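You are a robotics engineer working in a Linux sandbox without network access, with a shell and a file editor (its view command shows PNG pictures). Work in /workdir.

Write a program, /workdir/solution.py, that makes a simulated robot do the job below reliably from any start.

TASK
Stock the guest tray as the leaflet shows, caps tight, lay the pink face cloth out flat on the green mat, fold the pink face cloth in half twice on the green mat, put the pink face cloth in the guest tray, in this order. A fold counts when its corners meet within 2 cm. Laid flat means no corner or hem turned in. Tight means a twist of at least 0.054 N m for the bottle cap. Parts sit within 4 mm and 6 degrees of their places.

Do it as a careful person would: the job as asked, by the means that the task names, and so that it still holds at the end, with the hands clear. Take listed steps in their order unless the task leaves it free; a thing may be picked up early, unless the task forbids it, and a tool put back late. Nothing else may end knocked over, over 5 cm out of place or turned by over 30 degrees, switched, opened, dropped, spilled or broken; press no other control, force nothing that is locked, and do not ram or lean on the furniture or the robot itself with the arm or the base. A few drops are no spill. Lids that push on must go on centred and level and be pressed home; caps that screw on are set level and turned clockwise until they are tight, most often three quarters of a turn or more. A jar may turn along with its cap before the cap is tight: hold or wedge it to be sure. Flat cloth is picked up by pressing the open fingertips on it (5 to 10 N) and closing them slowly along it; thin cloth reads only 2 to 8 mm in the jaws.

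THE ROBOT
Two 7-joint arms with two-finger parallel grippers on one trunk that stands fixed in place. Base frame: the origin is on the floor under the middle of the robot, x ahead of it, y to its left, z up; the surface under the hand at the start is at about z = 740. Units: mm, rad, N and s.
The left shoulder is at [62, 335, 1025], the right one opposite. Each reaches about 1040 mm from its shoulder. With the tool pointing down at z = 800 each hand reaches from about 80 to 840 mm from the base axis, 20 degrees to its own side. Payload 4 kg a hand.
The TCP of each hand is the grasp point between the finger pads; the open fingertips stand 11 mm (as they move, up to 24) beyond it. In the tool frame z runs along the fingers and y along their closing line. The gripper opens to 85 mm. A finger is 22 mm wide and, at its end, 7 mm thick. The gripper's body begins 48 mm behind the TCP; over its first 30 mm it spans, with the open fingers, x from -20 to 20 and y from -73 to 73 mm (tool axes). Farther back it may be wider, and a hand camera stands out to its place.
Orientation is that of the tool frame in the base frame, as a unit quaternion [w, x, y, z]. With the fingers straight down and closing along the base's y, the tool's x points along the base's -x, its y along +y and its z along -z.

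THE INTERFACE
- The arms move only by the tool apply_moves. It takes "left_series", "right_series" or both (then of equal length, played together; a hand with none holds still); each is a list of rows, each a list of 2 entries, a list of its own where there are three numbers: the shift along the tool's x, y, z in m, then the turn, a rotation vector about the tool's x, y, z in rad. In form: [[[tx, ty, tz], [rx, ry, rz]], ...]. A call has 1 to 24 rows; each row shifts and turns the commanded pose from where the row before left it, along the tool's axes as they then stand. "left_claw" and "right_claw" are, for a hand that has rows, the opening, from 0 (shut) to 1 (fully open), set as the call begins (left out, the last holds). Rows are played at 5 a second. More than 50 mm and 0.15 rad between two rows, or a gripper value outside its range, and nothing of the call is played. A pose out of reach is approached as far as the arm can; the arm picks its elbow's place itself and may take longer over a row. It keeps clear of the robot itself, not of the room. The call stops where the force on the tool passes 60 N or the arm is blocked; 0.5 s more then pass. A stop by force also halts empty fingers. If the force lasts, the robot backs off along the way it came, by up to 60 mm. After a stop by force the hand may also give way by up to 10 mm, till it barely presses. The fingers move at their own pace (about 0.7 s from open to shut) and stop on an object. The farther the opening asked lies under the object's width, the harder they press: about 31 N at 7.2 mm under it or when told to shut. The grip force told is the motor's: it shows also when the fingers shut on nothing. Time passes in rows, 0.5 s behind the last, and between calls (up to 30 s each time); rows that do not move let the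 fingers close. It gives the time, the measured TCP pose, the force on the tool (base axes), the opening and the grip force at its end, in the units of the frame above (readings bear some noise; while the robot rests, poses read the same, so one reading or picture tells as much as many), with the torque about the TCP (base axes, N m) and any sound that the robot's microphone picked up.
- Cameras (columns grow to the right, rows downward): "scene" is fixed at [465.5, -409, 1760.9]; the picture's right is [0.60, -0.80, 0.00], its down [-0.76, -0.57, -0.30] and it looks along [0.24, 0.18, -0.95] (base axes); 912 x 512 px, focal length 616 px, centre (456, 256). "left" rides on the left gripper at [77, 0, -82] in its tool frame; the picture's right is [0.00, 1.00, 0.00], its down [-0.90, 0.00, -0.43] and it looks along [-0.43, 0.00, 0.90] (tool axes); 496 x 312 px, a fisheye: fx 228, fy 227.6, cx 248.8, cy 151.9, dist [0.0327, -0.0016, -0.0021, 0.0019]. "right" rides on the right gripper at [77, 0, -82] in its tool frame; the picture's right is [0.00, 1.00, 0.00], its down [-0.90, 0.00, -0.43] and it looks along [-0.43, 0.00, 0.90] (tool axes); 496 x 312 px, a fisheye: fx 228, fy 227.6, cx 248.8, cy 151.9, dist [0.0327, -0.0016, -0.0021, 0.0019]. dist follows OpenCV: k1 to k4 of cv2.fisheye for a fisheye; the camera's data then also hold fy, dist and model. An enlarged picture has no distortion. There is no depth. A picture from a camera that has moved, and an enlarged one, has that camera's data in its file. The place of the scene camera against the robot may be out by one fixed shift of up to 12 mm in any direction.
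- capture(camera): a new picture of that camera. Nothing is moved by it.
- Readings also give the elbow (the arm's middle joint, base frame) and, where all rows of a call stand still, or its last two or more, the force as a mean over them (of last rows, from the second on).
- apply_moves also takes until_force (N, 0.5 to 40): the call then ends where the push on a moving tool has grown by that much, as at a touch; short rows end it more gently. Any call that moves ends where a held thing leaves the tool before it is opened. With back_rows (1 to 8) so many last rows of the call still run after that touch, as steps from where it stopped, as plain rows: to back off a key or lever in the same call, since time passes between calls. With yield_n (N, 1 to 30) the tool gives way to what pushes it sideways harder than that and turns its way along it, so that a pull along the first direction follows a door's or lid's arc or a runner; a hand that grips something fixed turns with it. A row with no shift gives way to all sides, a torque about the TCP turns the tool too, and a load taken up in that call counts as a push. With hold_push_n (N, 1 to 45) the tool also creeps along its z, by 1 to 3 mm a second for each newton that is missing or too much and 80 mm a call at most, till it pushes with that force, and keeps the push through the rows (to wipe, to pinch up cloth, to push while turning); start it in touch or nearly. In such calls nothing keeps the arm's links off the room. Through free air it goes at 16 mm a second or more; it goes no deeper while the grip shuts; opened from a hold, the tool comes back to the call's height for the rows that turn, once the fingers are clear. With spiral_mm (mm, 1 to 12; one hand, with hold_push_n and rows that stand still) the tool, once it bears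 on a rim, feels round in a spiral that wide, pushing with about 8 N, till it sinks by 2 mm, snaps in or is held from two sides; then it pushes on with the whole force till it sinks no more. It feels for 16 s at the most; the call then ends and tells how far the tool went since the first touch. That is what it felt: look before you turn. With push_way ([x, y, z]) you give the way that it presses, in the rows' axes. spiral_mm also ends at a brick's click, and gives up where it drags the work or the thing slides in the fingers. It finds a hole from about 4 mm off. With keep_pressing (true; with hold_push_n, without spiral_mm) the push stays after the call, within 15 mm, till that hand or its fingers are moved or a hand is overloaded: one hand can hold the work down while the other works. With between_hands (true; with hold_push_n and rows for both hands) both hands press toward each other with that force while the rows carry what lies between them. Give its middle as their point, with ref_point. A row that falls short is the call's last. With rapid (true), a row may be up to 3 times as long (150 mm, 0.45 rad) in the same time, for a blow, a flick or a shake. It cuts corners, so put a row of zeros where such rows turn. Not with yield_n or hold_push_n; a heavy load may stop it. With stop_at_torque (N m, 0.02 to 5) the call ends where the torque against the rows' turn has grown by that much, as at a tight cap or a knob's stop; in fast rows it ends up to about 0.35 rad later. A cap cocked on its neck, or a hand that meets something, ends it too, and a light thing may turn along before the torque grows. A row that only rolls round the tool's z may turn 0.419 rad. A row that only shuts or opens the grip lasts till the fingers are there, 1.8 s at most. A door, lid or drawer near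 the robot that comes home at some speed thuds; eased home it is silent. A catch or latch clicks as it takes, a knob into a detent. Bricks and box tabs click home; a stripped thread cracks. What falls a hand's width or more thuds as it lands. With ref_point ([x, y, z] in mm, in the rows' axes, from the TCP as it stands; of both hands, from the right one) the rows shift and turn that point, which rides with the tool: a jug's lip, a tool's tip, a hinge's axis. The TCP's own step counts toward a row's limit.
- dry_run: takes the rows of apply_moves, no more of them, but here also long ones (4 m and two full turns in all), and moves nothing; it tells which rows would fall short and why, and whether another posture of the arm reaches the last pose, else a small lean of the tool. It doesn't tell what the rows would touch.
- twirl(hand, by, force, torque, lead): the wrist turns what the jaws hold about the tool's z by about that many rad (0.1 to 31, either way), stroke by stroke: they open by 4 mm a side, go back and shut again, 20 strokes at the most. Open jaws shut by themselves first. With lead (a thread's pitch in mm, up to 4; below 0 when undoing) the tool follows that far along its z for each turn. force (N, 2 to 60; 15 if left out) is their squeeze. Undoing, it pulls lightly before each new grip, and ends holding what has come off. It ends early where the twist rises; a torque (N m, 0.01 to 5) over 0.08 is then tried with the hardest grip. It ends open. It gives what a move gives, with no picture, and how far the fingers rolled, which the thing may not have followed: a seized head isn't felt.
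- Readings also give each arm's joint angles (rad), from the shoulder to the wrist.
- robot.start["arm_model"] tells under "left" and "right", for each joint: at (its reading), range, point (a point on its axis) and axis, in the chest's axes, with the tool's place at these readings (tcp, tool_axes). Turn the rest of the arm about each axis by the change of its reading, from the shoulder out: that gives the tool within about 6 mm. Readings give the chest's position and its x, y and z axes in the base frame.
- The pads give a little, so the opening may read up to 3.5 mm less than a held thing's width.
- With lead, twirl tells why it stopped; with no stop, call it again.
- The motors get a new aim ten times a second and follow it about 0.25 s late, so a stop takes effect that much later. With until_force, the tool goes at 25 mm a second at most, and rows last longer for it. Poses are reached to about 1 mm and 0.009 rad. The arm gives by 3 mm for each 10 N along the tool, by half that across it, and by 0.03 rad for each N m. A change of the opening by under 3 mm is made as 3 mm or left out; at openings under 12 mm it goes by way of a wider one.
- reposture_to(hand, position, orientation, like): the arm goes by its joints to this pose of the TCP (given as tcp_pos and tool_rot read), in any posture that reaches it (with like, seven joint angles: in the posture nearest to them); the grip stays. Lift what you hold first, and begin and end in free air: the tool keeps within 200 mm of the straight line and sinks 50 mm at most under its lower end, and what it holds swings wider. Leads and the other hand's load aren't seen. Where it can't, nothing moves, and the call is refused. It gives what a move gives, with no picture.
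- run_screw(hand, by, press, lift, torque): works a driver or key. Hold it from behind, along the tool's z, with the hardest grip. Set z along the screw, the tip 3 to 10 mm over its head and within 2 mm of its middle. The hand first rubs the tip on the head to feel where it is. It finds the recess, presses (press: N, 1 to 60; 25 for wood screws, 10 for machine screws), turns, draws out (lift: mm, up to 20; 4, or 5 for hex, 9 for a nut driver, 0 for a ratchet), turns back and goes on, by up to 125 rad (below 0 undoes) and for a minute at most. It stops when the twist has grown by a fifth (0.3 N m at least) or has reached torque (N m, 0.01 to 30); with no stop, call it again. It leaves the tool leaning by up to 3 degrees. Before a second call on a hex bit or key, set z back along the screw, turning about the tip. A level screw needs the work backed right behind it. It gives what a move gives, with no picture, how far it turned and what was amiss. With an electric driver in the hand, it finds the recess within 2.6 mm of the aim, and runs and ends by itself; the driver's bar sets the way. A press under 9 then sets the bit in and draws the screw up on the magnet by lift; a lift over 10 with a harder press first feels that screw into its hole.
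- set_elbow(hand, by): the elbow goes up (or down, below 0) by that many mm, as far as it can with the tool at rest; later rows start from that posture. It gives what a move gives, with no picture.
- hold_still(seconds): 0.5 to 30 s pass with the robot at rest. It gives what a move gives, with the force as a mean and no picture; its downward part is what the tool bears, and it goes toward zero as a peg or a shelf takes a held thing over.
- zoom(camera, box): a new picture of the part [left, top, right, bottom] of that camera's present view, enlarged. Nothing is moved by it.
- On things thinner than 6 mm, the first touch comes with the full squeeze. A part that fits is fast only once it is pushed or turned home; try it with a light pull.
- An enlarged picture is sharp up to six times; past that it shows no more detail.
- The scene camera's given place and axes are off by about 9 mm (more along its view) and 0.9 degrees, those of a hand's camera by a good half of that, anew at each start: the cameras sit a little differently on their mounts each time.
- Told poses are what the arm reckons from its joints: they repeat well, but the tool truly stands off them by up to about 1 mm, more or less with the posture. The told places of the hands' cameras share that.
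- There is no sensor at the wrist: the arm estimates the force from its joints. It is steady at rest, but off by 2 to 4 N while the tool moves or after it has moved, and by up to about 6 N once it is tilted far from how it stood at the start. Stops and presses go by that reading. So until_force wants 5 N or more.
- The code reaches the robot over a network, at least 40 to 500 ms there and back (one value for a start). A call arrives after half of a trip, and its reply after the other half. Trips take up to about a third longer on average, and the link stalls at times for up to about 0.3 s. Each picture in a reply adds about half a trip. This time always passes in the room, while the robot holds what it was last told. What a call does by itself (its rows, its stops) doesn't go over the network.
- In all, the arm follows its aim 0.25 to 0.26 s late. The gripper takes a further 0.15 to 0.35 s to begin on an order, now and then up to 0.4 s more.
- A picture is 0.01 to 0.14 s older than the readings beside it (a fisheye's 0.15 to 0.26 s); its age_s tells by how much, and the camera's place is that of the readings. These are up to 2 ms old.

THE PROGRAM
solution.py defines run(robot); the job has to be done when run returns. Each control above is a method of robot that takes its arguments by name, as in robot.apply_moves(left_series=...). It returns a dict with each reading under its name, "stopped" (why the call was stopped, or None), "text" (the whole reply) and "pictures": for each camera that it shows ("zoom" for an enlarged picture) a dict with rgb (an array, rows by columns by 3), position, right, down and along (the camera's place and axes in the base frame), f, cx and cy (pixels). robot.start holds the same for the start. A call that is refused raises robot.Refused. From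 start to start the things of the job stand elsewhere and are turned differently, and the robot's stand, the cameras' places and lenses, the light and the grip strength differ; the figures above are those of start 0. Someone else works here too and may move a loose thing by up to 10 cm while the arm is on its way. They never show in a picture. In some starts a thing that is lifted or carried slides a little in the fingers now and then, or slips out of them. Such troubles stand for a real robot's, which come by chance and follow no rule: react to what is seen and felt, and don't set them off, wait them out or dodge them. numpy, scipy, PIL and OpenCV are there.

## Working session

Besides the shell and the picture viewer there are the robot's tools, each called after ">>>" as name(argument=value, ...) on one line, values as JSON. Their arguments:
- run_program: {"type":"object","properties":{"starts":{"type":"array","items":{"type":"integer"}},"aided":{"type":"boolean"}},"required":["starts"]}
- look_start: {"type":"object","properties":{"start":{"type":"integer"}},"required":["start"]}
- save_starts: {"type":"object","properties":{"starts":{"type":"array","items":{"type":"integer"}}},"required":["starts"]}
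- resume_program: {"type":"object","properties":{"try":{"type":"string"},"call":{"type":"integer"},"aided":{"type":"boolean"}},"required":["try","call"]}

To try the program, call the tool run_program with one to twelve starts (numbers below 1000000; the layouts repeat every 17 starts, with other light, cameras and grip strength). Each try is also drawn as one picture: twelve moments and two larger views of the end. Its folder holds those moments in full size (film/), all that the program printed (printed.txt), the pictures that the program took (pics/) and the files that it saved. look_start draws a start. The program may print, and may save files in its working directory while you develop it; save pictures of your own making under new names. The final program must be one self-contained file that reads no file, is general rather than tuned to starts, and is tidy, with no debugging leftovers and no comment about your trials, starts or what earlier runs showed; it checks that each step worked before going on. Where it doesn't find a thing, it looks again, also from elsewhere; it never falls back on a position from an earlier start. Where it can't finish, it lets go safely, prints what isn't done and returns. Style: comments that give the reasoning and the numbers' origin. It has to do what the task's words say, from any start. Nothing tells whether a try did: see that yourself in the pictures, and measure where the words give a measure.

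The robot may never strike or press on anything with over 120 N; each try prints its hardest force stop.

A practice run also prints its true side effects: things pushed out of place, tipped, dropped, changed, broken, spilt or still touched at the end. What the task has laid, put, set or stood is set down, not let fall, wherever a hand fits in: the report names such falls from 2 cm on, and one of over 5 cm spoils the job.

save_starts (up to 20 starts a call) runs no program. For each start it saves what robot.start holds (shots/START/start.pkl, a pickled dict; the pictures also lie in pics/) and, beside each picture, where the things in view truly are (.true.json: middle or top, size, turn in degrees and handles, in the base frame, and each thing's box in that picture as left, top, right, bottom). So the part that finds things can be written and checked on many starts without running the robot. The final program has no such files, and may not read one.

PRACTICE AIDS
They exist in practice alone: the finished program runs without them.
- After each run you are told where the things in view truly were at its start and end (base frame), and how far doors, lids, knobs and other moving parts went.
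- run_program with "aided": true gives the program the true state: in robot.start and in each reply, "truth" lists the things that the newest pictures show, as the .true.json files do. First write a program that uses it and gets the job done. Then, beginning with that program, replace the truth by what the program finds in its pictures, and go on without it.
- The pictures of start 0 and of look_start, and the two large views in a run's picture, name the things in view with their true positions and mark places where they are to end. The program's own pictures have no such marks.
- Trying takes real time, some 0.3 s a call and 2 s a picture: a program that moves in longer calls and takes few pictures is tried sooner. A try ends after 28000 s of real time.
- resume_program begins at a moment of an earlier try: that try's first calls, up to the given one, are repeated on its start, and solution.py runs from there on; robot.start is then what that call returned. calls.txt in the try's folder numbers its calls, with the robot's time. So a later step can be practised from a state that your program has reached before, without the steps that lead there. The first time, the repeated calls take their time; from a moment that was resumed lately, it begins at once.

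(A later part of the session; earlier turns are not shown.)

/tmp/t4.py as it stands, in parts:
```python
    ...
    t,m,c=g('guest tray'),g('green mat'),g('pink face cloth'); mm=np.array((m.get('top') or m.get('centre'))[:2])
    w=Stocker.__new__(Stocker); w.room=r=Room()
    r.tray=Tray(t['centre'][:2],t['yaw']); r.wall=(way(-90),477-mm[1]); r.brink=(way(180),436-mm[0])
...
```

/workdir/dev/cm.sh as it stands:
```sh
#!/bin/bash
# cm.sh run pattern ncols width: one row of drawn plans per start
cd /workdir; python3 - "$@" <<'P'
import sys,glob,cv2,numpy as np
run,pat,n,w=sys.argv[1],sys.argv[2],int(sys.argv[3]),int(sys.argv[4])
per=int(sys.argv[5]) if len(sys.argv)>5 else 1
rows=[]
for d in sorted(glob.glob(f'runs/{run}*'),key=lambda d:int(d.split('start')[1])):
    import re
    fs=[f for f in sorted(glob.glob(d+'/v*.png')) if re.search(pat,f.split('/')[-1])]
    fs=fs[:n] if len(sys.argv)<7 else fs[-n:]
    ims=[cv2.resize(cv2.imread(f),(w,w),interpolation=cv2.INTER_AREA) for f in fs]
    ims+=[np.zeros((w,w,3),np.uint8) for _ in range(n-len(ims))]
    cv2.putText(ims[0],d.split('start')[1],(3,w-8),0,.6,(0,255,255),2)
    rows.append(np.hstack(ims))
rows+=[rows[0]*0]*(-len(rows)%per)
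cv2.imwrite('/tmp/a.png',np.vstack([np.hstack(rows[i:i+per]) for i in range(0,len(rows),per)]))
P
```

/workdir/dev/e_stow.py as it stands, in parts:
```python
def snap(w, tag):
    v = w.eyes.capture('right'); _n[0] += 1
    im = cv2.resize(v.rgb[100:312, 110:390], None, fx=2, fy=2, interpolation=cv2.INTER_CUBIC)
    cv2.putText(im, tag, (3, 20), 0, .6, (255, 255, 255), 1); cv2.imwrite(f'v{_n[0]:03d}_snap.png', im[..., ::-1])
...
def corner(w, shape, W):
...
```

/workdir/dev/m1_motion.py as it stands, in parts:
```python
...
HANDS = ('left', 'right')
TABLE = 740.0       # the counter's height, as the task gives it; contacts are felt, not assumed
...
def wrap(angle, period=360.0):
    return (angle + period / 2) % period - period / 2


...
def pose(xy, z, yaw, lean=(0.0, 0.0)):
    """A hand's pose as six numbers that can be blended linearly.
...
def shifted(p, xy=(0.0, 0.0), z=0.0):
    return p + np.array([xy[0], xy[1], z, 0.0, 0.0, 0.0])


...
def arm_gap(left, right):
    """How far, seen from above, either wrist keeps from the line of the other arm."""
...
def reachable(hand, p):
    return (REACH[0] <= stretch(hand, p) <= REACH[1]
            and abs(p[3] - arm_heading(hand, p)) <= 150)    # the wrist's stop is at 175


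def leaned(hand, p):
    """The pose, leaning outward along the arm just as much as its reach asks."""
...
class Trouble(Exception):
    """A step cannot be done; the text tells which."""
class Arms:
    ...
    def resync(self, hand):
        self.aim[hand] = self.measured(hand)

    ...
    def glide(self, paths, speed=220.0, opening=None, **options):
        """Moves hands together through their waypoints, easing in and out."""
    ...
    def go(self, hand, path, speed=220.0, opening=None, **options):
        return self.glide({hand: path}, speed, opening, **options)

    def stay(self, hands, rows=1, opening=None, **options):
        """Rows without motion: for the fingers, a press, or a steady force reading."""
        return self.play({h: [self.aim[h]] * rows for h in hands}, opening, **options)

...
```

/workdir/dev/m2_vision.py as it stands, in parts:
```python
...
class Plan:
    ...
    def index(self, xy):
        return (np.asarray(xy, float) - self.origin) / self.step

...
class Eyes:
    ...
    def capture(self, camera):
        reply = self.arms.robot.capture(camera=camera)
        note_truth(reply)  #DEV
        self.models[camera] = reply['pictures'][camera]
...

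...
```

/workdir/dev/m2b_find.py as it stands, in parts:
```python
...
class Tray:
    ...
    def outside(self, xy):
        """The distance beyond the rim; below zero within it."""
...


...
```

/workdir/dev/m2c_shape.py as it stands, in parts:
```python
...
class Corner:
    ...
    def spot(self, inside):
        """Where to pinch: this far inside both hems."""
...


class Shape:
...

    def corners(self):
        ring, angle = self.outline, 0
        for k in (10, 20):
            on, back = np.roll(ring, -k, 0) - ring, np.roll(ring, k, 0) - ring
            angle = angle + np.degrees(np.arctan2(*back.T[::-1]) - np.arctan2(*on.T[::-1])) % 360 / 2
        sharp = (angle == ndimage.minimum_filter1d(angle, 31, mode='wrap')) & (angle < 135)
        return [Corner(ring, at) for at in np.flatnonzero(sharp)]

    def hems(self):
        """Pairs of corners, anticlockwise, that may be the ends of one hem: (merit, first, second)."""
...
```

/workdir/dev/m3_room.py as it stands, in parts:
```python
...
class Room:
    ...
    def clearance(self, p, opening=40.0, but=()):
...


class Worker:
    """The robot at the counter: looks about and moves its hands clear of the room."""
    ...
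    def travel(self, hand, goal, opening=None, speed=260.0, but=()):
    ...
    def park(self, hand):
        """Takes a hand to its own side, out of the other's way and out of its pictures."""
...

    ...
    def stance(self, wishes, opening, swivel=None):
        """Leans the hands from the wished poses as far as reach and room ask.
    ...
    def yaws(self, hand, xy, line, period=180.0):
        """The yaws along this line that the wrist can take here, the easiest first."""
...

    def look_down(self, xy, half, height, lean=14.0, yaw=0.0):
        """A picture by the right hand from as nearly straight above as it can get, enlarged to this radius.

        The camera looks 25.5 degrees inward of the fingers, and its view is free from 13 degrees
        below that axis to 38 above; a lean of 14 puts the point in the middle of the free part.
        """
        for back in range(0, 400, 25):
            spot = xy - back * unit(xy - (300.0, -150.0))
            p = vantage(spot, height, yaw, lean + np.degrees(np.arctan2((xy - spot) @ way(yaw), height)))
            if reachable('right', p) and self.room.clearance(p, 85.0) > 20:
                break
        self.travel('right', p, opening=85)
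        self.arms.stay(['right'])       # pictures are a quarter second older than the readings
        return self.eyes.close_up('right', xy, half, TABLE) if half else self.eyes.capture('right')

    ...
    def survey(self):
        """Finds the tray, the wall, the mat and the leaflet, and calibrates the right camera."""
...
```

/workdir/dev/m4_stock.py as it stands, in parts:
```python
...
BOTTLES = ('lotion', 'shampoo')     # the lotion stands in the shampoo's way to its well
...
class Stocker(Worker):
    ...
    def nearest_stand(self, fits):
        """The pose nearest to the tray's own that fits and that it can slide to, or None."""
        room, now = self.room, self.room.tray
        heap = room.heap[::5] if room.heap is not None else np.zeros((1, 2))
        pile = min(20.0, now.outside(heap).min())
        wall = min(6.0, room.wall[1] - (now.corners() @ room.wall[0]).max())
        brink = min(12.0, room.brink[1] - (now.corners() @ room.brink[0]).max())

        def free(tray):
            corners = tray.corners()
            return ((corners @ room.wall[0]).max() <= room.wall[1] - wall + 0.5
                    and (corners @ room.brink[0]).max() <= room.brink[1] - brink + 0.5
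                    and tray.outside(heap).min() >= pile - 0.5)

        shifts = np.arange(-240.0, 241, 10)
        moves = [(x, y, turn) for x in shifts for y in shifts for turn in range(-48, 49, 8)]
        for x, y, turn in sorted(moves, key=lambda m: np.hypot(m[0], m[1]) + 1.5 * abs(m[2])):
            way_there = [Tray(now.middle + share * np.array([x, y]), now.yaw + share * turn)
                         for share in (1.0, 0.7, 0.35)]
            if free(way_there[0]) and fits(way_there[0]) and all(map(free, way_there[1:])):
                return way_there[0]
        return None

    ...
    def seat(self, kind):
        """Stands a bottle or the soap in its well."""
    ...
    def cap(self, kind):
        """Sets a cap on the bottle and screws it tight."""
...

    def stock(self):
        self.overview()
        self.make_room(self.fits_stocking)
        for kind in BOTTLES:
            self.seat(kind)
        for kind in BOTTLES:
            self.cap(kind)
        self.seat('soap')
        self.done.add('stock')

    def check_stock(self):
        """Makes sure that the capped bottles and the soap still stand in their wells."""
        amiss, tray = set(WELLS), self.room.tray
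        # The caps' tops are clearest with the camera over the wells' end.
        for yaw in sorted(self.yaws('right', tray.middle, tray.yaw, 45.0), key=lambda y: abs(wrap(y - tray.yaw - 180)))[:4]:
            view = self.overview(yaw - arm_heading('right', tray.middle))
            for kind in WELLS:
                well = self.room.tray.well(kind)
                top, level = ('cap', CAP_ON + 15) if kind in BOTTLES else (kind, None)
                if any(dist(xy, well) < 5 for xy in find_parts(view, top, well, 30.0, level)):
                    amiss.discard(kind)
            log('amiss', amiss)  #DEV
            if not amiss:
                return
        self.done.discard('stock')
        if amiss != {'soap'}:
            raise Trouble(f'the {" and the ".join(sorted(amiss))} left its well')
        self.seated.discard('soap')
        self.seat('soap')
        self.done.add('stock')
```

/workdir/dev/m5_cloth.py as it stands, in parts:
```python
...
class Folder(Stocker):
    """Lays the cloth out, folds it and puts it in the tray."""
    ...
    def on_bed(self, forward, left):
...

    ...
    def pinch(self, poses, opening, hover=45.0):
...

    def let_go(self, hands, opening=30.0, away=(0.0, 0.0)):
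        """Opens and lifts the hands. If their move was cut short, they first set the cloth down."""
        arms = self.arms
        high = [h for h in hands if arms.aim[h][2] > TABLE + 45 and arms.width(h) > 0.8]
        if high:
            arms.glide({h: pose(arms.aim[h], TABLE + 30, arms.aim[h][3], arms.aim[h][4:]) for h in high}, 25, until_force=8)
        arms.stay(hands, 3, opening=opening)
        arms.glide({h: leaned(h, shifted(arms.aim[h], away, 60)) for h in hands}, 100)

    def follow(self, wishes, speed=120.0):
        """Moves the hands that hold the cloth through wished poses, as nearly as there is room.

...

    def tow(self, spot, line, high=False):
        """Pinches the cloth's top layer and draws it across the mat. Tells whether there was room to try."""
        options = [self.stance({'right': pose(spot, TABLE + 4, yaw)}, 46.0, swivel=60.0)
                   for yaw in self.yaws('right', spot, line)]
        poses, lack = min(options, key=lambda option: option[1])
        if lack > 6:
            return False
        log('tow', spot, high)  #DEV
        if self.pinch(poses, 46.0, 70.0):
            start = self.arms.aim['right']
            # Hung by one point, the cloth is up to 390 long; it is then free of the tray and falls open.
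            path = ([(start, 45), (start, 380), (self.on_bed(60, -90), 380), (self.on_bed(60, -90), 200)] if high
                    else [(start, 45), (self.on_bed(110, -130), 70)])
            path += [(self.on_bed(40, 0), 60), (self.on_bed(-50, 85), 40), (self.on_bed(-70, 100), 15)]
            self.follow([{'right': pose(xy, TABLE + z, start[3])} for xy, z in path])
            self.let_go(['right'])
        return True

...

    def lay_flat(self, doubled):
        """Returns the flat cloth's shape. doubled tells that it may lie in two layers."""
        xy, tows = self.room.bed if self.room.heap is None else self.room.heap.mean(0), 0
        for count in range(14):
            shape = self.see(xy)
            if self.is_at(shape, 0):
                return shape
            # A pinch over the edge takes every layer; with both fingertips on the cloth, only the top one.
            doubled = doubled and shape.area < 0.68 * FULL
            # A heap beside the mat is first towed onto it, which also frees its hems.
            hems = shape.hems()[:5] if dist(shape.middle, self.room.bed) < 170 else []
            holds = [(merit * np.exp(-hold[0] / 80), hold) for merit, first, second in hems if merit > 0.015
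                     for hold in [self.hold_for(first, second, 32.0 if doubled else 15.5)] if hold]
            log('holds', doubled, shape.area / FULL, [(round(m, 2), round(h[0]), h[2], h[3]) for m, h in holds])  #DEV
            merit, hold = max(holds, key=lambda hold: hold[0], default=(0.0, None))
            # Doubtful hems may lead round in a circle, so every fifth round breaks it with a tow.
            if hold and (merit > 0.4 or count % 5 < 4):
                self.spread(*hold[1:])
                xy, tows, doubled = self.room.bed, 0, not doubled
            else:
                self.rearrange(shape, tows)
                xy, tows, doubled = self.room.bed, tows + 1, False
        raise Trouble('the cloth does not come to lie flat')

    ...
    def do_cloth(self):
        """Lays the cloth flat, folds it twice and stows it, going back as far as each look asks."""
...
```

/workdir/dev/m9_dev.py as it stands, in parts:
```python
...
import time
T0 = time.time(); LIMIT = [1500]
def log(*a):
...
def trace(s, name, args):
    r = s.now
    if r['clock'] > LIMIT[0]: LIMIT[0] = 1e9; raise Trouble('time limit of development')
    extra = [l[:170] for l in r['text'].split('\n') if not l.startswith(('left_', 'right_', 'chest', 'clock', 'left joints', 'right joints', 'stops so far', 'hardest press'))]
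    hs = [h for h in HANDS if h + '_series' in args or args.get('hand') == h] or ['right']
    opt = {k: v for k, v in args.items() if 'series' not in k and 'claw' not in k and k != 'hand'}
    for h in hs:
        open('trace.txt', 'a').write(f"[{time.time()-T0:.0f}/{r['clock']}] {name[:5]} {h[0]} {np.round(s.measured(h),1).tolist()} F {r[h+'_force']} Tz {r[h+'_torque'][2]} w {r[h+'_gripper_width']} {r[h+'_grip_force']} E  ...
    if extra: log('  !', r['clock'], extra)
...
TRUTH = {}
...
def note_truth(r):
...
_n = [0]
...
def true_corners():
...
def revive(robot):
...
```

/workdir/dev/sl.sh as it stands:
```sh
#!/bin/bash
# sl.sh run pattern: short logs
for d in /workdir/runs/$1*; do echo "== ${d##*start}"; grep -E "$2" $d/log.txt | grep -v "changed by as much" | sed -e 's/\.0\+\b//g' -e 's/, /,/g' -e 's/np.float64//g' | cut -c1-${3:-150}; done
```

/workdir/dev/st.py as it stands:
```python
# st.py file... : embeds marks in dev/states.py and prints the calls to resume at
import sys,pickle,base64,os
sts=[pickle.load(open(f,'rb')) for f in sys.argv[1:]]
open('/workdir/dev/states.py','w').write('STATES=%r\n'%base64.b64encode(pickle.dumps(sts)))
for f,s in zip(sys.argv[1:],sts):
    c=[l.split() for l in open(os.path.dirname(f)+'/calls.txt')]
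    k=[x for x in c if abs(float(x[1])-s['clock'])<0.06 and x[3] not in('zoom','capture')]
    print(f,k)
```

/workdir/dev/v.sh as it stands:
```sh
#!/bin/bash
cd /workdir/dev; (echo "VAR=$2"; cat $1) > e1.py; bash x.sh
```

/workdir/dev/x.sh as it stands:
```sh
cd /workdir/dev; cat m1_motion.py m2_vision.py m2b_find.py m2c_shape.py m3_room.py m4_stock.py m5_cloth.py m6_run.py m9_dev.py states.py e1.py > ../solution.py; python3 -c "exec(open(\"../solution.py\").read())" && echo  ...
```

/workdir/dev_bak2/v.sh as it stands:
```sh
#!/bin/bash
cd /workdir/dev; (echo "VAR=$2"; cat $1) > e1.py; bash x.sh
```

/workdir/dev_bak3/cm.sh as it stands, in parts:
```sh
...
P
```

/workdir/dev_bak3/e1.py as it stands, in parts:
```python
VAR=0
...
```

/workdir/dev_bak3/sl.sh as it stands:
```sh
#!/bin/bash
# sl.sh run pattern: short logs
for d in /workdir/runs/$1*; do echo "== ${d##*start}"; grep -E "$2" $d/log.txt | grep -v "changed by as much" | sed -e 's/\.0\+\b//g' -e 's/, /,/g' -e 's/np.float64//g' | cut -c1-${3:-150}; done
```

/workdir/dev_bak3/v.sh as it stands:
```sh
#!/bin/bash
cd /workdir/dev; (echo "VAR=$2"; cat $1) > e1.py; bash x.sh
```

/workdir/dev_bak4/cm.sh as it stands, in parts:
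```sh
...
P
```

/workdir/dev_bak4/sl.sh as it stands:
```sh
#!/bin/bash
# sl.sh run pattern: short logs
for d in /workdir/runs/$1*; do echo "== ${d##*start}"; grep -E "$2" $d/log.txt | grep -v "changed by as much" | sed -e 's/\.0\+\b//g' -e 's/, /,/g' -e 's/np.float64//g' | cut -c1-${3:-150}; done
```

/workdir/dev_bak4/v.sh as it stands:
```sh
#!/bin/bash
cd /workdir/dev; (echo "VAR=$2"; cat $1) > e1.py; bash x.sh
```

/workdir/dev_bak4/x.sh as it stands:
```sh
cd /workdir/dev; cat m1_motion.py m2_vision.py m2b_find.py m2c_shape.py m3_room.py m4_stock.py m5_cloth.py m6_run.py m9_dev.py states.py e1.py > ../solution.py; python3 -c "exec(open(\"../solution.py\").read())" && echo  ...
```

```bash
cd /workdir; python3 - <<'E'
s=open('dev/m4_stock.py').read()
old='''        moves = [(x, y, turn) for x in shifts for y in shifts for turn in range(-48, 49, 8)]
        for x, y, turn in sorted(moves, key=lambda m: np.hypot(m[0], m[1]) + 1.5 * abs(m[2])):
'''
new='''        moves = np.array([(x, y, turn) for x in shifts for y in shifts for turn in range(-48, 49, 8)])
        home = self.tray_home or now
        away = np.linalg.norm(now.middle + moves[:, :2] - home.middle, axis=1) + 1.5 * np.abs(wrap(now.yaw + moves[:, 2] - home.yaw))
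        for x, y, turn in moves[np.argsort(away)]:
'''
assert old in s
s=s.replace(old,new).replace('''"""The pose nearest to the tray's own that fits and that it can slide to, or None."""''','''"""Of the poses that fit and that the tray can slide to, the nearest to its first one, or None."""''')
old=s[s.index("    def stock(self):"):s.index("    def check_stock")]
new='''    def stock(self):
        for kind in BOTTLES:
            if kind not in self.seated:
                self.seat(kind)
        for kind in BOTTLES:
            if kind not in self.capped:
                self.cap(kind)
        self.seat('soap')
        self.done.add('stock')

'''
s=s.replace(old,new)
open('dev/m4_stock.py','w').write(s)

s=open('dev/m3_room.py').read()
old="            if reachable('right', p) and self.room.clearance(p, 85.0) > 20:\n                break\n        self.travel('right', p, opening=85)\n        self.arms.stay(['right'])       # pictures"
new="            if reachable('right', p) and self.room.clearance(p, 85.0) > 20 and arm_gap(self.arms.aim['left'], p) > 220:\n                break\n        self.travel('right', p, opening=85)\n        self.arms.stay(['right'])       # pictures"
assert old in s
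s=s.replace(old,new)
open('dev/m3_room.py','w').write(s)

s=open('dev/m5_cloth.py').read()
old=s[s.index("    def tow(self"):s.index("    def lay_flat")]
new='''    def tow(self, hand, spot, line, high):
        """Pinches the cloth's top layer and draws it across the mat. Tells whether there was room to try."""
        options = [self.stance({hand: pose(spot, TABLE + 4, yaw)}, 46.0, swivel=60.0)
                   for yaw in self.yaws(hand, spot, line)]
        poses, lack = min(options, key=lambda option: option[1])
        if lack > 6:
            return False
        log('tow', hand, spot, high)  #DEV
        if self.pinch(poses, 46.0, 70.0):
            start, side = self.arms.aim[hand], 1 if hand == 'right' else -1
            # Hung by one point, the cloth is up to 390 long; it is then free of the tray and falls open.
            over = self.on_bed(60, -90 * side)
            path = ([(start, 45), (start, 380), (over, 380), (over, 200)] if high
                    else [(start, 45), (self.on_bed(110, -130), 70)])
            path += [(self.on_bed(forward, left * side), z) for forward, left, z in ((40, 0, 60), (-50, 85, 40), (-70, 100, 15))]
            self.follow([{hand: pose(xy, TABLE + z, start[3])} for xy, z in path])
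            self.let_go([hand])
        return True

    def rearrange(self, shape, tries):
        """Tows the cloth by a likely corner, by another one after each try that did not help."""
        hems, (normal, offset) = shape.hems(), self.room.mat[1]
        corners = sorted(hems[0][1:], key=lambda corner: -corner.xy[1]) if hems else []
        corners += sorted((c for c in shape.corners() if all(c.at != other.at for other in corners)),
                          key=lambda corner: -corner.merit)
        holds = [(c.spot(20.0), c.inward + 90) for c in corners if c.xy @ normal < offset + 15]
        holds = holds[tries:] + [(shape.thickest(), 90.0)] + holds[:tries]
        hand = 'left' if shape.middle @ normal > offset + 60 else 'right'
        if hand == 'left':
            self.park('right')
        high = tries > 1 or hand == 'left' or self.room.tray.outside(shape.outline).min() < -5
        if not any(self.tow(hand, spot, line, high) for spot, line in holds):
            raise Trouble('the cloth is out of reach')

'''
s=s.replace(old,new)
open('dev/m5_cloth.py','w').write(s)

s=open('dev/m2c_shape.py').read()
old="    def corners(self):\n        ring, angle"
new='''    def thickest(self):
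        """The point that lies deepest within the outline; the middle of a bent heap may be bare."""
        spots = self.middle + np.stack(np.meshgrid(*[np.arange(-80.0, 81, 8)] * 2), -1).reshape(-1, 2)
        ring = self.outline.astype(np.float32)
        return max(spots, key=lambda spot: cv2.pointPolygonTest(ring, tuple(spot), True))

    def corners(self):
        ring, angle'''
assert old in s
s=s.replace(old,new)
open('dev/m2c_shape.py','w').write(s)
E
python3 /tmp/t4.py 2>&1 | tail -3; cat dev/e_fold.py; python3 dev/st.py runs/054_start274/mark_flat_563.pkl
```

```text
    n=w.nearest_stand(lambda t:f(t,8.))
  File "<string>", line 1218, in nearest_stand
AttributeError: 'Stocker' object has no attribute 'tray_home'
def rel0(tag, lead):
    c = true_corners()[ORDER]; F = np.column_stack([way(lead), way(lead - 90)])
    d = np.linalg.norm(c[:, None, :2] - c[:, :2], axis=2)
    log('X', tag, np.round((c[1:, :2] - c[0, :2]) @ F).astype(int).tolist(), 'z', (c[:, 2] - 740).astype(int).tolist(), 'spread', round(d.max()))
def run(robot):
    global ORDER
    LIMIT[0] = 400
    w=Folder(robot); w.survey()
    try:
        w.overview(); w.make_room(w.fits_folding)
        shape=w.lay_flat(False); c0=true_corners()[:,:2]; by=(shape.middle-w.room.hems)@way(w.ahead())+HALF
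        shape=w.see(w.draw_nearer(shape,by),220,440); w.is_neat(shape,0,w.ahead()); log('X drawn',by,true_corners()[:,:2]-c0)
        box=shape.box(w.ahead()); c0=true_corners()[:,:2]
        mark(w,'stage0',shape)
        ORDER=[int(np.argmin(np.linalg.norm(c0-box[i],axis=1))) for i in (2,3,0,1)]
        shape=w.see(w.fold_first(shape),200,400,TABLE+8); w.is_at(shape,1)
        c=true_corners()[ORDER][:,:2]; c0=c0[ORDER]
        log('X F1 L',c[1]-c[0],'R',c[2]-c[3],'moved',c[0]-c0[0],c[3]-c0[3])
        mark(w,'stage1',shape)
        shape=w.see(w.fold_second(shape),180,360,TABLE+12); w.is_at(shape,2); rel0('F2',90)
        mark(w,'stage2',shape)
        w.room.rim_gaps=lambda p,o: np.ones(1)
        global FLOOR; FLOOR=TABLE
        for place in ((-85,30),(-85,50)):
            fake=Tray(w.on_bed(*place),180); fake.middle=fake.middle-(fake.at(INSIDE)-fake.middle); w.room.tray=fake
            w.lead=90; w.room.tray.yaw=90; fake.middle=fake.middle-(fake.at(INSIDE)-w.on_bed(*place)); w.stow(shape); shape=w.see(fake.at(INSIDE),180,360,TABLE+12); w.is_stowed(shape); rel0('ST',w.lead)
    except Trouble as e: print(e)
runs/054_start274/mark_flat_563.pkl [['343', '563.1', 's', 'apply_moves']]
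```

```bash
cd /workdir; sed -i 's/w=Stocker.__new__(Stocker); /w=Stocker.__new__(Stocker); w.tray_home=None; /' /tmp/t4.py; python3 /tmp/t4.py | cut -d' ' -f1,10- | tail -7
cat > dev/e_snag.py <<'E'
def pics(w, tag):
    w.arms.stay(HANDS)
    a = w.arms.robot.capture(camera='left'); note_truth(a)
    b = w.arms.robot.capture(camera='right')
    _n[0] += 1
    im = np.vstack([a['pictures']['left']['rgb'], b['pictures']['right']['rgb']]).copy()
    cv2.putText(im, tag, (3, 20), 0, .6, (255, 255, 255), 1); cv2.imwrite(f'v{_n[0]:03d}_snap.png', im[..., ::-1])
    log('X', tag, true_corners(), [t['top_z'] for t in TRUTH.get('pink face cloth', [])])
def run(robot):
    w, _ = revive(robot); a = w.arms; w.done = {'stock'}
    LIMIT[0] = robot.start['clock'] + 200
    for h, y in (('left', -90), ('right', 90)):
        a.aim[h] = pose((0, 0), 0, y); a.resync(h)
    a.adrift = set()
    try:
        if VAR == 0:
            pics(w, 'held')
            a.stay(HANDS, 3, opening=30); pics(w, 'open30')
            a.glide({h: leaned(h, shifted(a.aim[h], z=60)) for h in HANDS}, 100); pics(w, 'up60')
            a.stay(HANDS, 3, opening=70); pics(w, 'open70')
            a.glide({h: leaned(h, pose(a.aim[h], TABLE + 160, a.aim[h][3], a.aim[h][4:])) for h in HANDS}, 150); pics(w, 'up160')
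            w.park('left'); pics(w, 'parked')
        else:
            w.let_go(HANDS)
            w.lay_flat(True)
    except Trouble as e: print(e)
E
bash dev/v.sh e_snag.py 0
```

```text
10 slide 135 [([0.0, 50.0], 0.0), ([0.0, -80.0], 0.0)] 0.1
11 slide 150 [([0.0, 80.0], 0.0), ([0.0, -70.0], -24.0)] 0.3
12 slide 135 ['-', ([0.0, -20.0], 0.0)] 0.0
13 slide 135 ['-', ([0.0, -40.0], -24.0)] 0.1
14 slide 135 ['-', ([0.0, -40.0], 16.0)] 0.1
15 slide 100 ['-', ([0.0, -60.0], 0.0)] 0.1
16 slide 135 ['-', ([0.0, -20.0], -24.0)] 0.0
built
```

>>> resume_program(try="054_start274", call=372, aided=true)

```text
start 274: the program ran to its end; ended at 653 s after 23 calls; force stops 0; side effects: none; picture: runs/055_start274/film.png
truly, at the start (base frame, mm): guest tray middle [545.0, -383.0, 750.0], turned 69.0 degrees; little shampoo bottle middle [531.0, -289.0, 780.0], turned 69.0 degrees; little lotion bottle middle [496.0, -382.0, 780.0], turned 69.0 degrees; round soap middle [611.0, -325.0, 757.0], turned 69.0 degrees; bottle cap middle [555.0, -357.0, 753.0], turned 69.0 degrees; bottle cap middle [584.0, -420.0, 753.0], turned 69.0 degrees; pink face cloth middle [850.0, -446.0, 763.0], its own corners [[855.0, -372.0, 745.0], [803.0, -455.0, 743.0], [880.0, -582.0, 743.0], [922.0, -366.0, 744.0]], 32% lying open; green mat top [690.0, -165.0, 740.0], turned -90.0 degrees; guest tray inside top [557.0, -352.0, 745.0], turned 69.0 degrees; yellow t-shirt middle [674.0, 104.0, 763.0], its own corners (two of the hem, then the upper outer ends) [[585.0, 85.0, 742.0], [655.0, 26.0, 755.0], [729.0, 17.0, 751.0], [639.0, 206.0, 741.0]], the middle of its top edge [781.0, 72.0, 754.0], 24% lying open
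truly, at the end (base frame, mm): guest tray middle [546.0, -482.0, 750.0], turned 77.0 degrees; little shampoo bottle middle [468.0, -558.0, 780.0], turned 77.0 degrees; little lotion bottle middle [518.0, -570.0, 780.0], turned 79.0 degrees; round soap middle [575.0, -583.0, 757.0], turned 77.0 degrees; pink face cloth middle [571.0, -145.0, 746.0], its own corners [[737.0, -241.0, 743.0], [630.0, 15.0, 744.0], [466.0, -12.0, 758.0], [470.0, -278.0, 746.0]], 80% lying open; green mat top [690.0, -165.0, 740.0], turned -90.0 degrees; guest tray inside top [553.0, -450.0, 745.0], turned 77.0 degrees; folded blue t-shirt middle [661.0, 344.0, 770.0], turned -89.0 degrees; folded blue t-shirt middle [657.0, 337.0, 750.0], turned -91.0 degrees; yellow t-shirt middle [674.0, 104.0, 763.0], its own corners (two of the hem, then the upper outer ends) [[585.0, 85.0, 742.0], [655.0, 26.0, 755.0], [729.0, 17.0, 751.0], [639.0, 206.0, 741.0]], the middle of its top edge [781.0, 72.0, 754.0], 24% lying open
```

```bash
cd /workdir; grep '^X' runs/055_start274/log.txt; python3 - <<'E'
import cv2,numpy as np,glob
fs=sorted(glob.glob('runs/055_start274/v*snap.png'))
ims=[cv2.imread(f) for f in fs]
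cv2.imwrite('/tmp/a.png',np.vstack([np.hstack(ims[:3]),np.hstack(ims[3:6])]))
E
```

```text
X held [[750.0, -280.0, 743.0], [684.0, -10.0, 744.0], [526.0, -37.0, 767.0], [503.0, -289.0, 758.0]] [776.0]
X open30 [[752.0, -279.0, 743.0], [683.0, -10.0, 744.0], [532.0, -43.0, 766.0], [501.0, -293.0, 765.0]] [780.0]
X up60 [[746.0, -262.0, 743.0], [657.0, 1.0, 744.0], [533.0, -43.0, 825.0], [474.0, -281.0, 746.0]] [837.0]
X open70 [[737.0, -241.0, 743.0], [630.0, 15.0, 744.0], [466.0, -12.0, 758.0], [470.0, -278.0, 746.0]] [770.0]
X up160 [[737.0, -241.0, 743.0], [630.0, 15.0, 744.0], [466.0, -12.0, 758.0], [470.0, -278.0, 746.0]] [770.0]
X parked [[737.0, -241.0, 743.0], [630.0, 15.0, 744.0], [466.0, -12.0, 758.0], [470.0, -278.0, 746.0]] [770.0]
```

View /tmp/a.png

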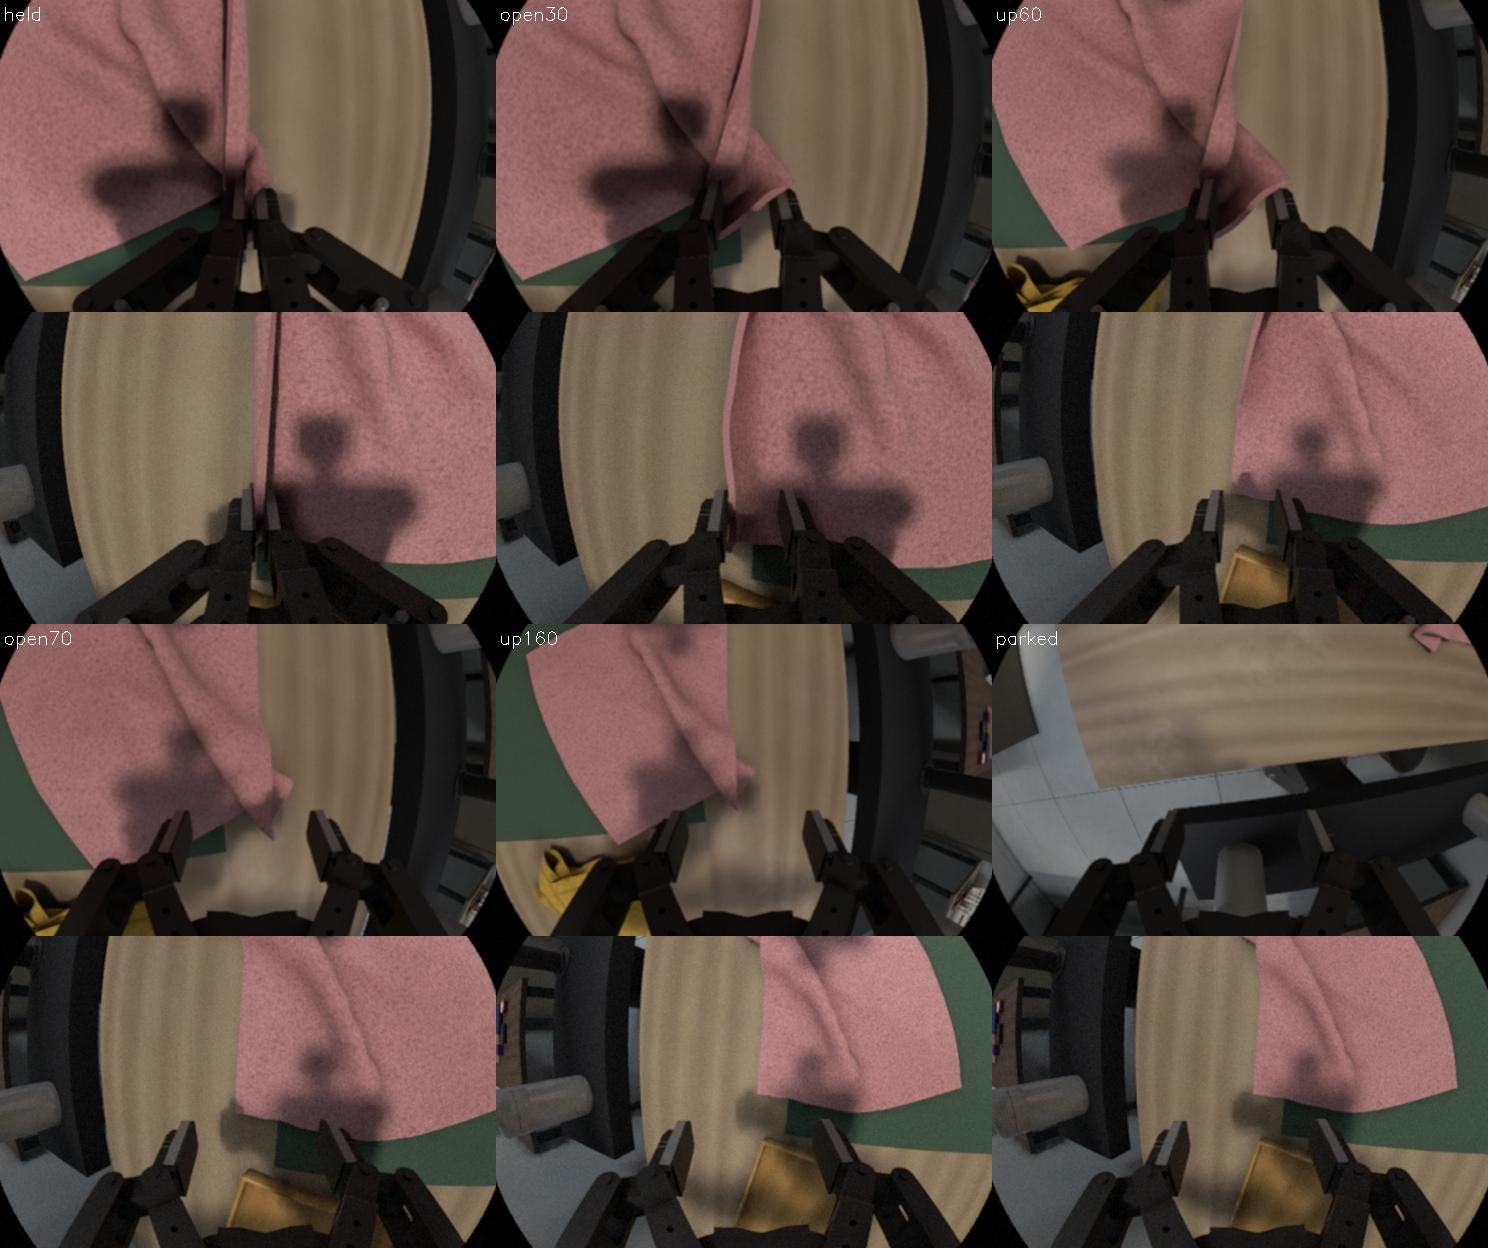

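```bash
cd /workdir; python3 - <<'E'
s=open('dev/m5_cloth.py').read()
old='''        arms.stay(hands, 3, opening=opening)
        arms.glide({h: leaned(h, shifted(arms.aim[h], away, 60)) for h in hands}, 100)
'''
new='''        arms.stay(hands, 3, opening=opening)
        # A fold may spring open and stay wedged in the jaws, so they open wide once they are off the cloth.
        for share, width in ((0.4, opening), (0.6, 70.0)):
            arms.glide({h: leaned(h, shifted(arms.aim[h], share * np.array(away), share * 60)) for h in hands}, 100, width)
'''
assert old in s
s=s.replace(old,new)
open('dev/m5_cloth.py','w').write(s)
s=open('dev/e_snag.py').read()
old='''            w.let_go(HANDS)
'''
new='''            a.stay(HANDS, 3, opening=30)
            a.glide({h: leaned(h, shifted(a.aim[h], z=60)) for h in HANDS}, 100)
'''
s=s.replace(old,new)
open('dev/e_snag.py','w').write(s)
E
bash dev/v.sh e_snag.py 1
```

```text
built
```

>>> resume_program(try="054_start274", call=372, aided=true)

```text
start 274: the program ran to its end; ended at 832 s after 86 calls; force stops 0; side effects: face cloth is still touched; picture: runs/056_start274/film.png
truly, at the start (base frame, mm): guest tray middle [545.0, -383.0, 750.0], turned 69.0 degrees; little shampoo bottle middle [531.0, -289.0, 780.0], turned 69.0 degrees; little lotion bottle middle [496.0, -382.0, 780.0], turned 69.0 degrees; round soap middle [611.0, -325.0, 757.0], turned 69.0 degrees; bottle cap middle [555.0, -357.0, 753.0], turned 69.0 degrees; bottle cap middle [584.0, -420.0, 753.0], turned 69.0 degrees; pink face cloth middle [850.0, -446.0, 763.0], its own corners [[855.0, -372.0, 745.0], [803.0, -455.0, 743.0], [880.0, -582.0, 743.0], [922.0, -366.0, 744.0]], 32% lying open; green mat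 top [690.0, -165.0, 740.0], turned -90.0 degrees; guest tray inside top [557.0, -352.0, 745.0], turned 69.0 degrees; yellow t-shirt middle [674.0, 104.0, 763.0], its own corners (two of the hem, then the upper outer ends) [[585.0, 85.0, 742.0], [655.0, 26.0, 755.0], [729.0, 17.0, 751.0], [639.0, 206.0, 741.0]], the middle of its top edge [781.0, 72.0, 754.0], 24% lying open
truly, at the end (base frame, mm): guest tray middle [546.0, -482.0, 750.0], turned 77.0 degrees; round soap middle [575.0, -583.0, 757.0], turned 77.0 degrees; pink face cloth middle [750.0, -165.0, 748.0], its own corners [[610.0, -133.0, 744.0], [776.0, -341.0, 751.0], [663.0, -214.0, 749.0], [804.0, 4.0, 744.0]], 55% lying open; green mat top [690.0, -165.0, 740.0], turned -90.0 degrees; guest tray inside top [553.0, -450.0, 745.0], turned 77.0 degrees; guest tray leaflet middle [967.0, -142.0, 873.0], turned -92.0 degrees; yellow t-shirt middle [673.0, 105.0, 763.0], its own corners (two of the hem, then the upper outer ends) [[587.0, 88.0, 742.0], [653.0, 26.0, 755.0], [729.0, 17.0, 751.0], [639.0, 206.0, 741.0]], the middle of its top edge [781.0, 72.0, 754.0], 24% lying open
time limit of development
```

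```bash
cd /workdir; bash dev/sl.sh 056 '^X|pinch|neat|^holds|^tow|lacks|taut|!' 130; bash dev/cm.sh 056 cloth 6 320
```

```text
== 274
  ! 640.10 ['right hand out of reach,approached as far as the arm can: row 1']
holds True 0.35 []
  ! 658 ['right hand out of reach,approached as far as the arm can: row 1']
tow left [358.1,235.4] True
 pinch [('l',10.3,[746,-90,0,0])]
holds False 0.27 []
tow right [728.4,-247.3] False
 pinch [('r',5.5,[750,-74,0,-0])]
holds False 0.29 []
tow right [598.5,-89.2] True
 pinch [('r',8.7,[751,99,1,0])]
holds False 0.35 [((0.04),101,180,(0,1)),((0.06),10,0,(0,0)),((0.02),68,0,(0,0)),((0.02),87,180,(0,0)),((0.02),64,0,(0,1))]
 pinch [('l',8.1,[747,-35,10,-8]),('r',3.9,[743,139,4,-4])]
 taut 266.02 4.80 2.80
holds True 0.55 [((0.43),57,180,(0,0)),((0.04),74,180,(0,1)),((0.08),10,0,(0,0)),((0.03),48,0,(0,0))]
```

View /tmp/a.png

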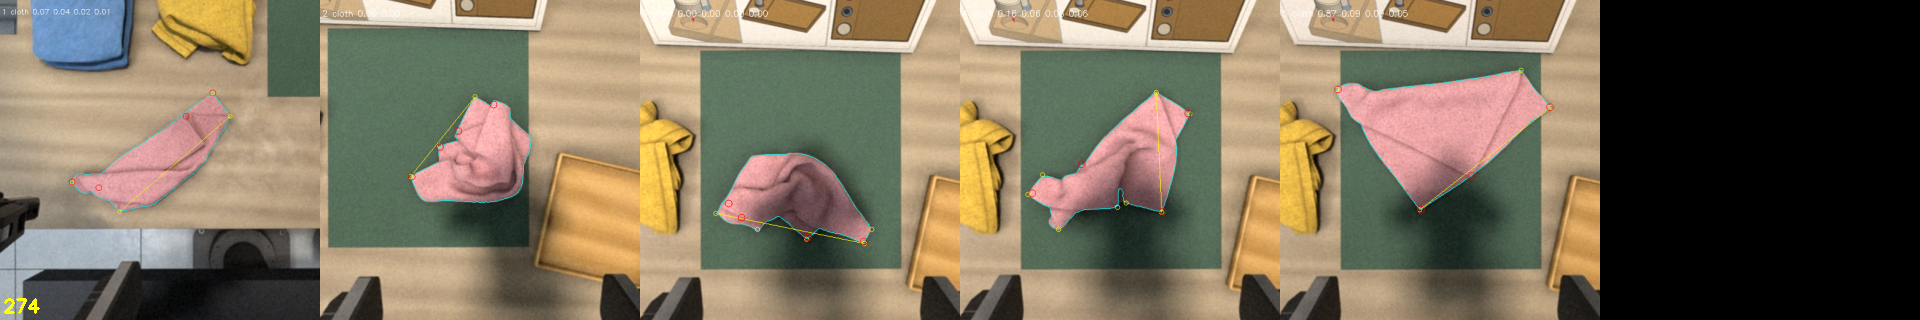

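```bash
cd /workdir; cat > dev/m6_run.py <<'E'


# ---------------------------------------------------------------- the job

STEPS = {'stock': 'stocking the tray', 'flat': 'laying the cloth flat',
         'fold': 'folding the cloth', 'stow': 'putting the cloth in the tray'}


def let_go_safely(worker):
    """Lowers whatever a hand still holds till it bears, opens, and lifts the hand clear."""
    arms = worker.arms
    for hand in HANDS:
        arms.resync(hand)
        if arms.now[hand + '_grip_force'] > 5 and arms.width(hand) > 0.5:
            arms.go(hand, shifted(arms.aim[hand], z=TABLE + 10 - arms.aim[hand][2]), 25, until_force=6)
        arms.stay([hand], 3, opening=arms.width(hand) + 15)
        arms.go(hand, leaned(hand, shifted(arms.aim[hand], z=max(Worker.OVER + 40 - arms.aim[hand][2], 0))), 100)


def run(robot):
    worker = Folder(robot)
    try:
        worker.survey()
        worker.stock()
        try:
            worker.do_cloth()
        except (Trouble, robot.Refused) as trouble:
            # The work on the cloth can begin anew from however it lies.
            print(f'Starting again on the cloth: {trouble}.')
            let_go_safely(worker)
            worker.do_cloth()
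        worker.check_stock()
        worker.park('right')
        print('Done.')
    except (Trouble, robot.Refused) as trouble:
        undone = [text for step, text in STEPS.items() if step not in worker.done]
        print(f'Stopped: {trouble}. Not done: {", ".join(undone) or "the last check"}.')
        let_go_safely(worker)
E
python3 - <<'E'
s=open('/workdir/dev/m9_dev.py').read()
s=s.replace("if r['clock'] > LIMIT[0]: LIMIT[0] = 1e9; raise Trouble('time limit of development')","if r['clock'] > LIMIT[0]: LIMIT[0] += 25; raise Trouble('time limit of development')").replace('LIMIT = [1500]','LIMIT = [1700]')
open('/workdir/dev/m9_dev.py','w').write(s)
E
: > dev/e1.py; bash dev/x.sh
```

```text
built
```

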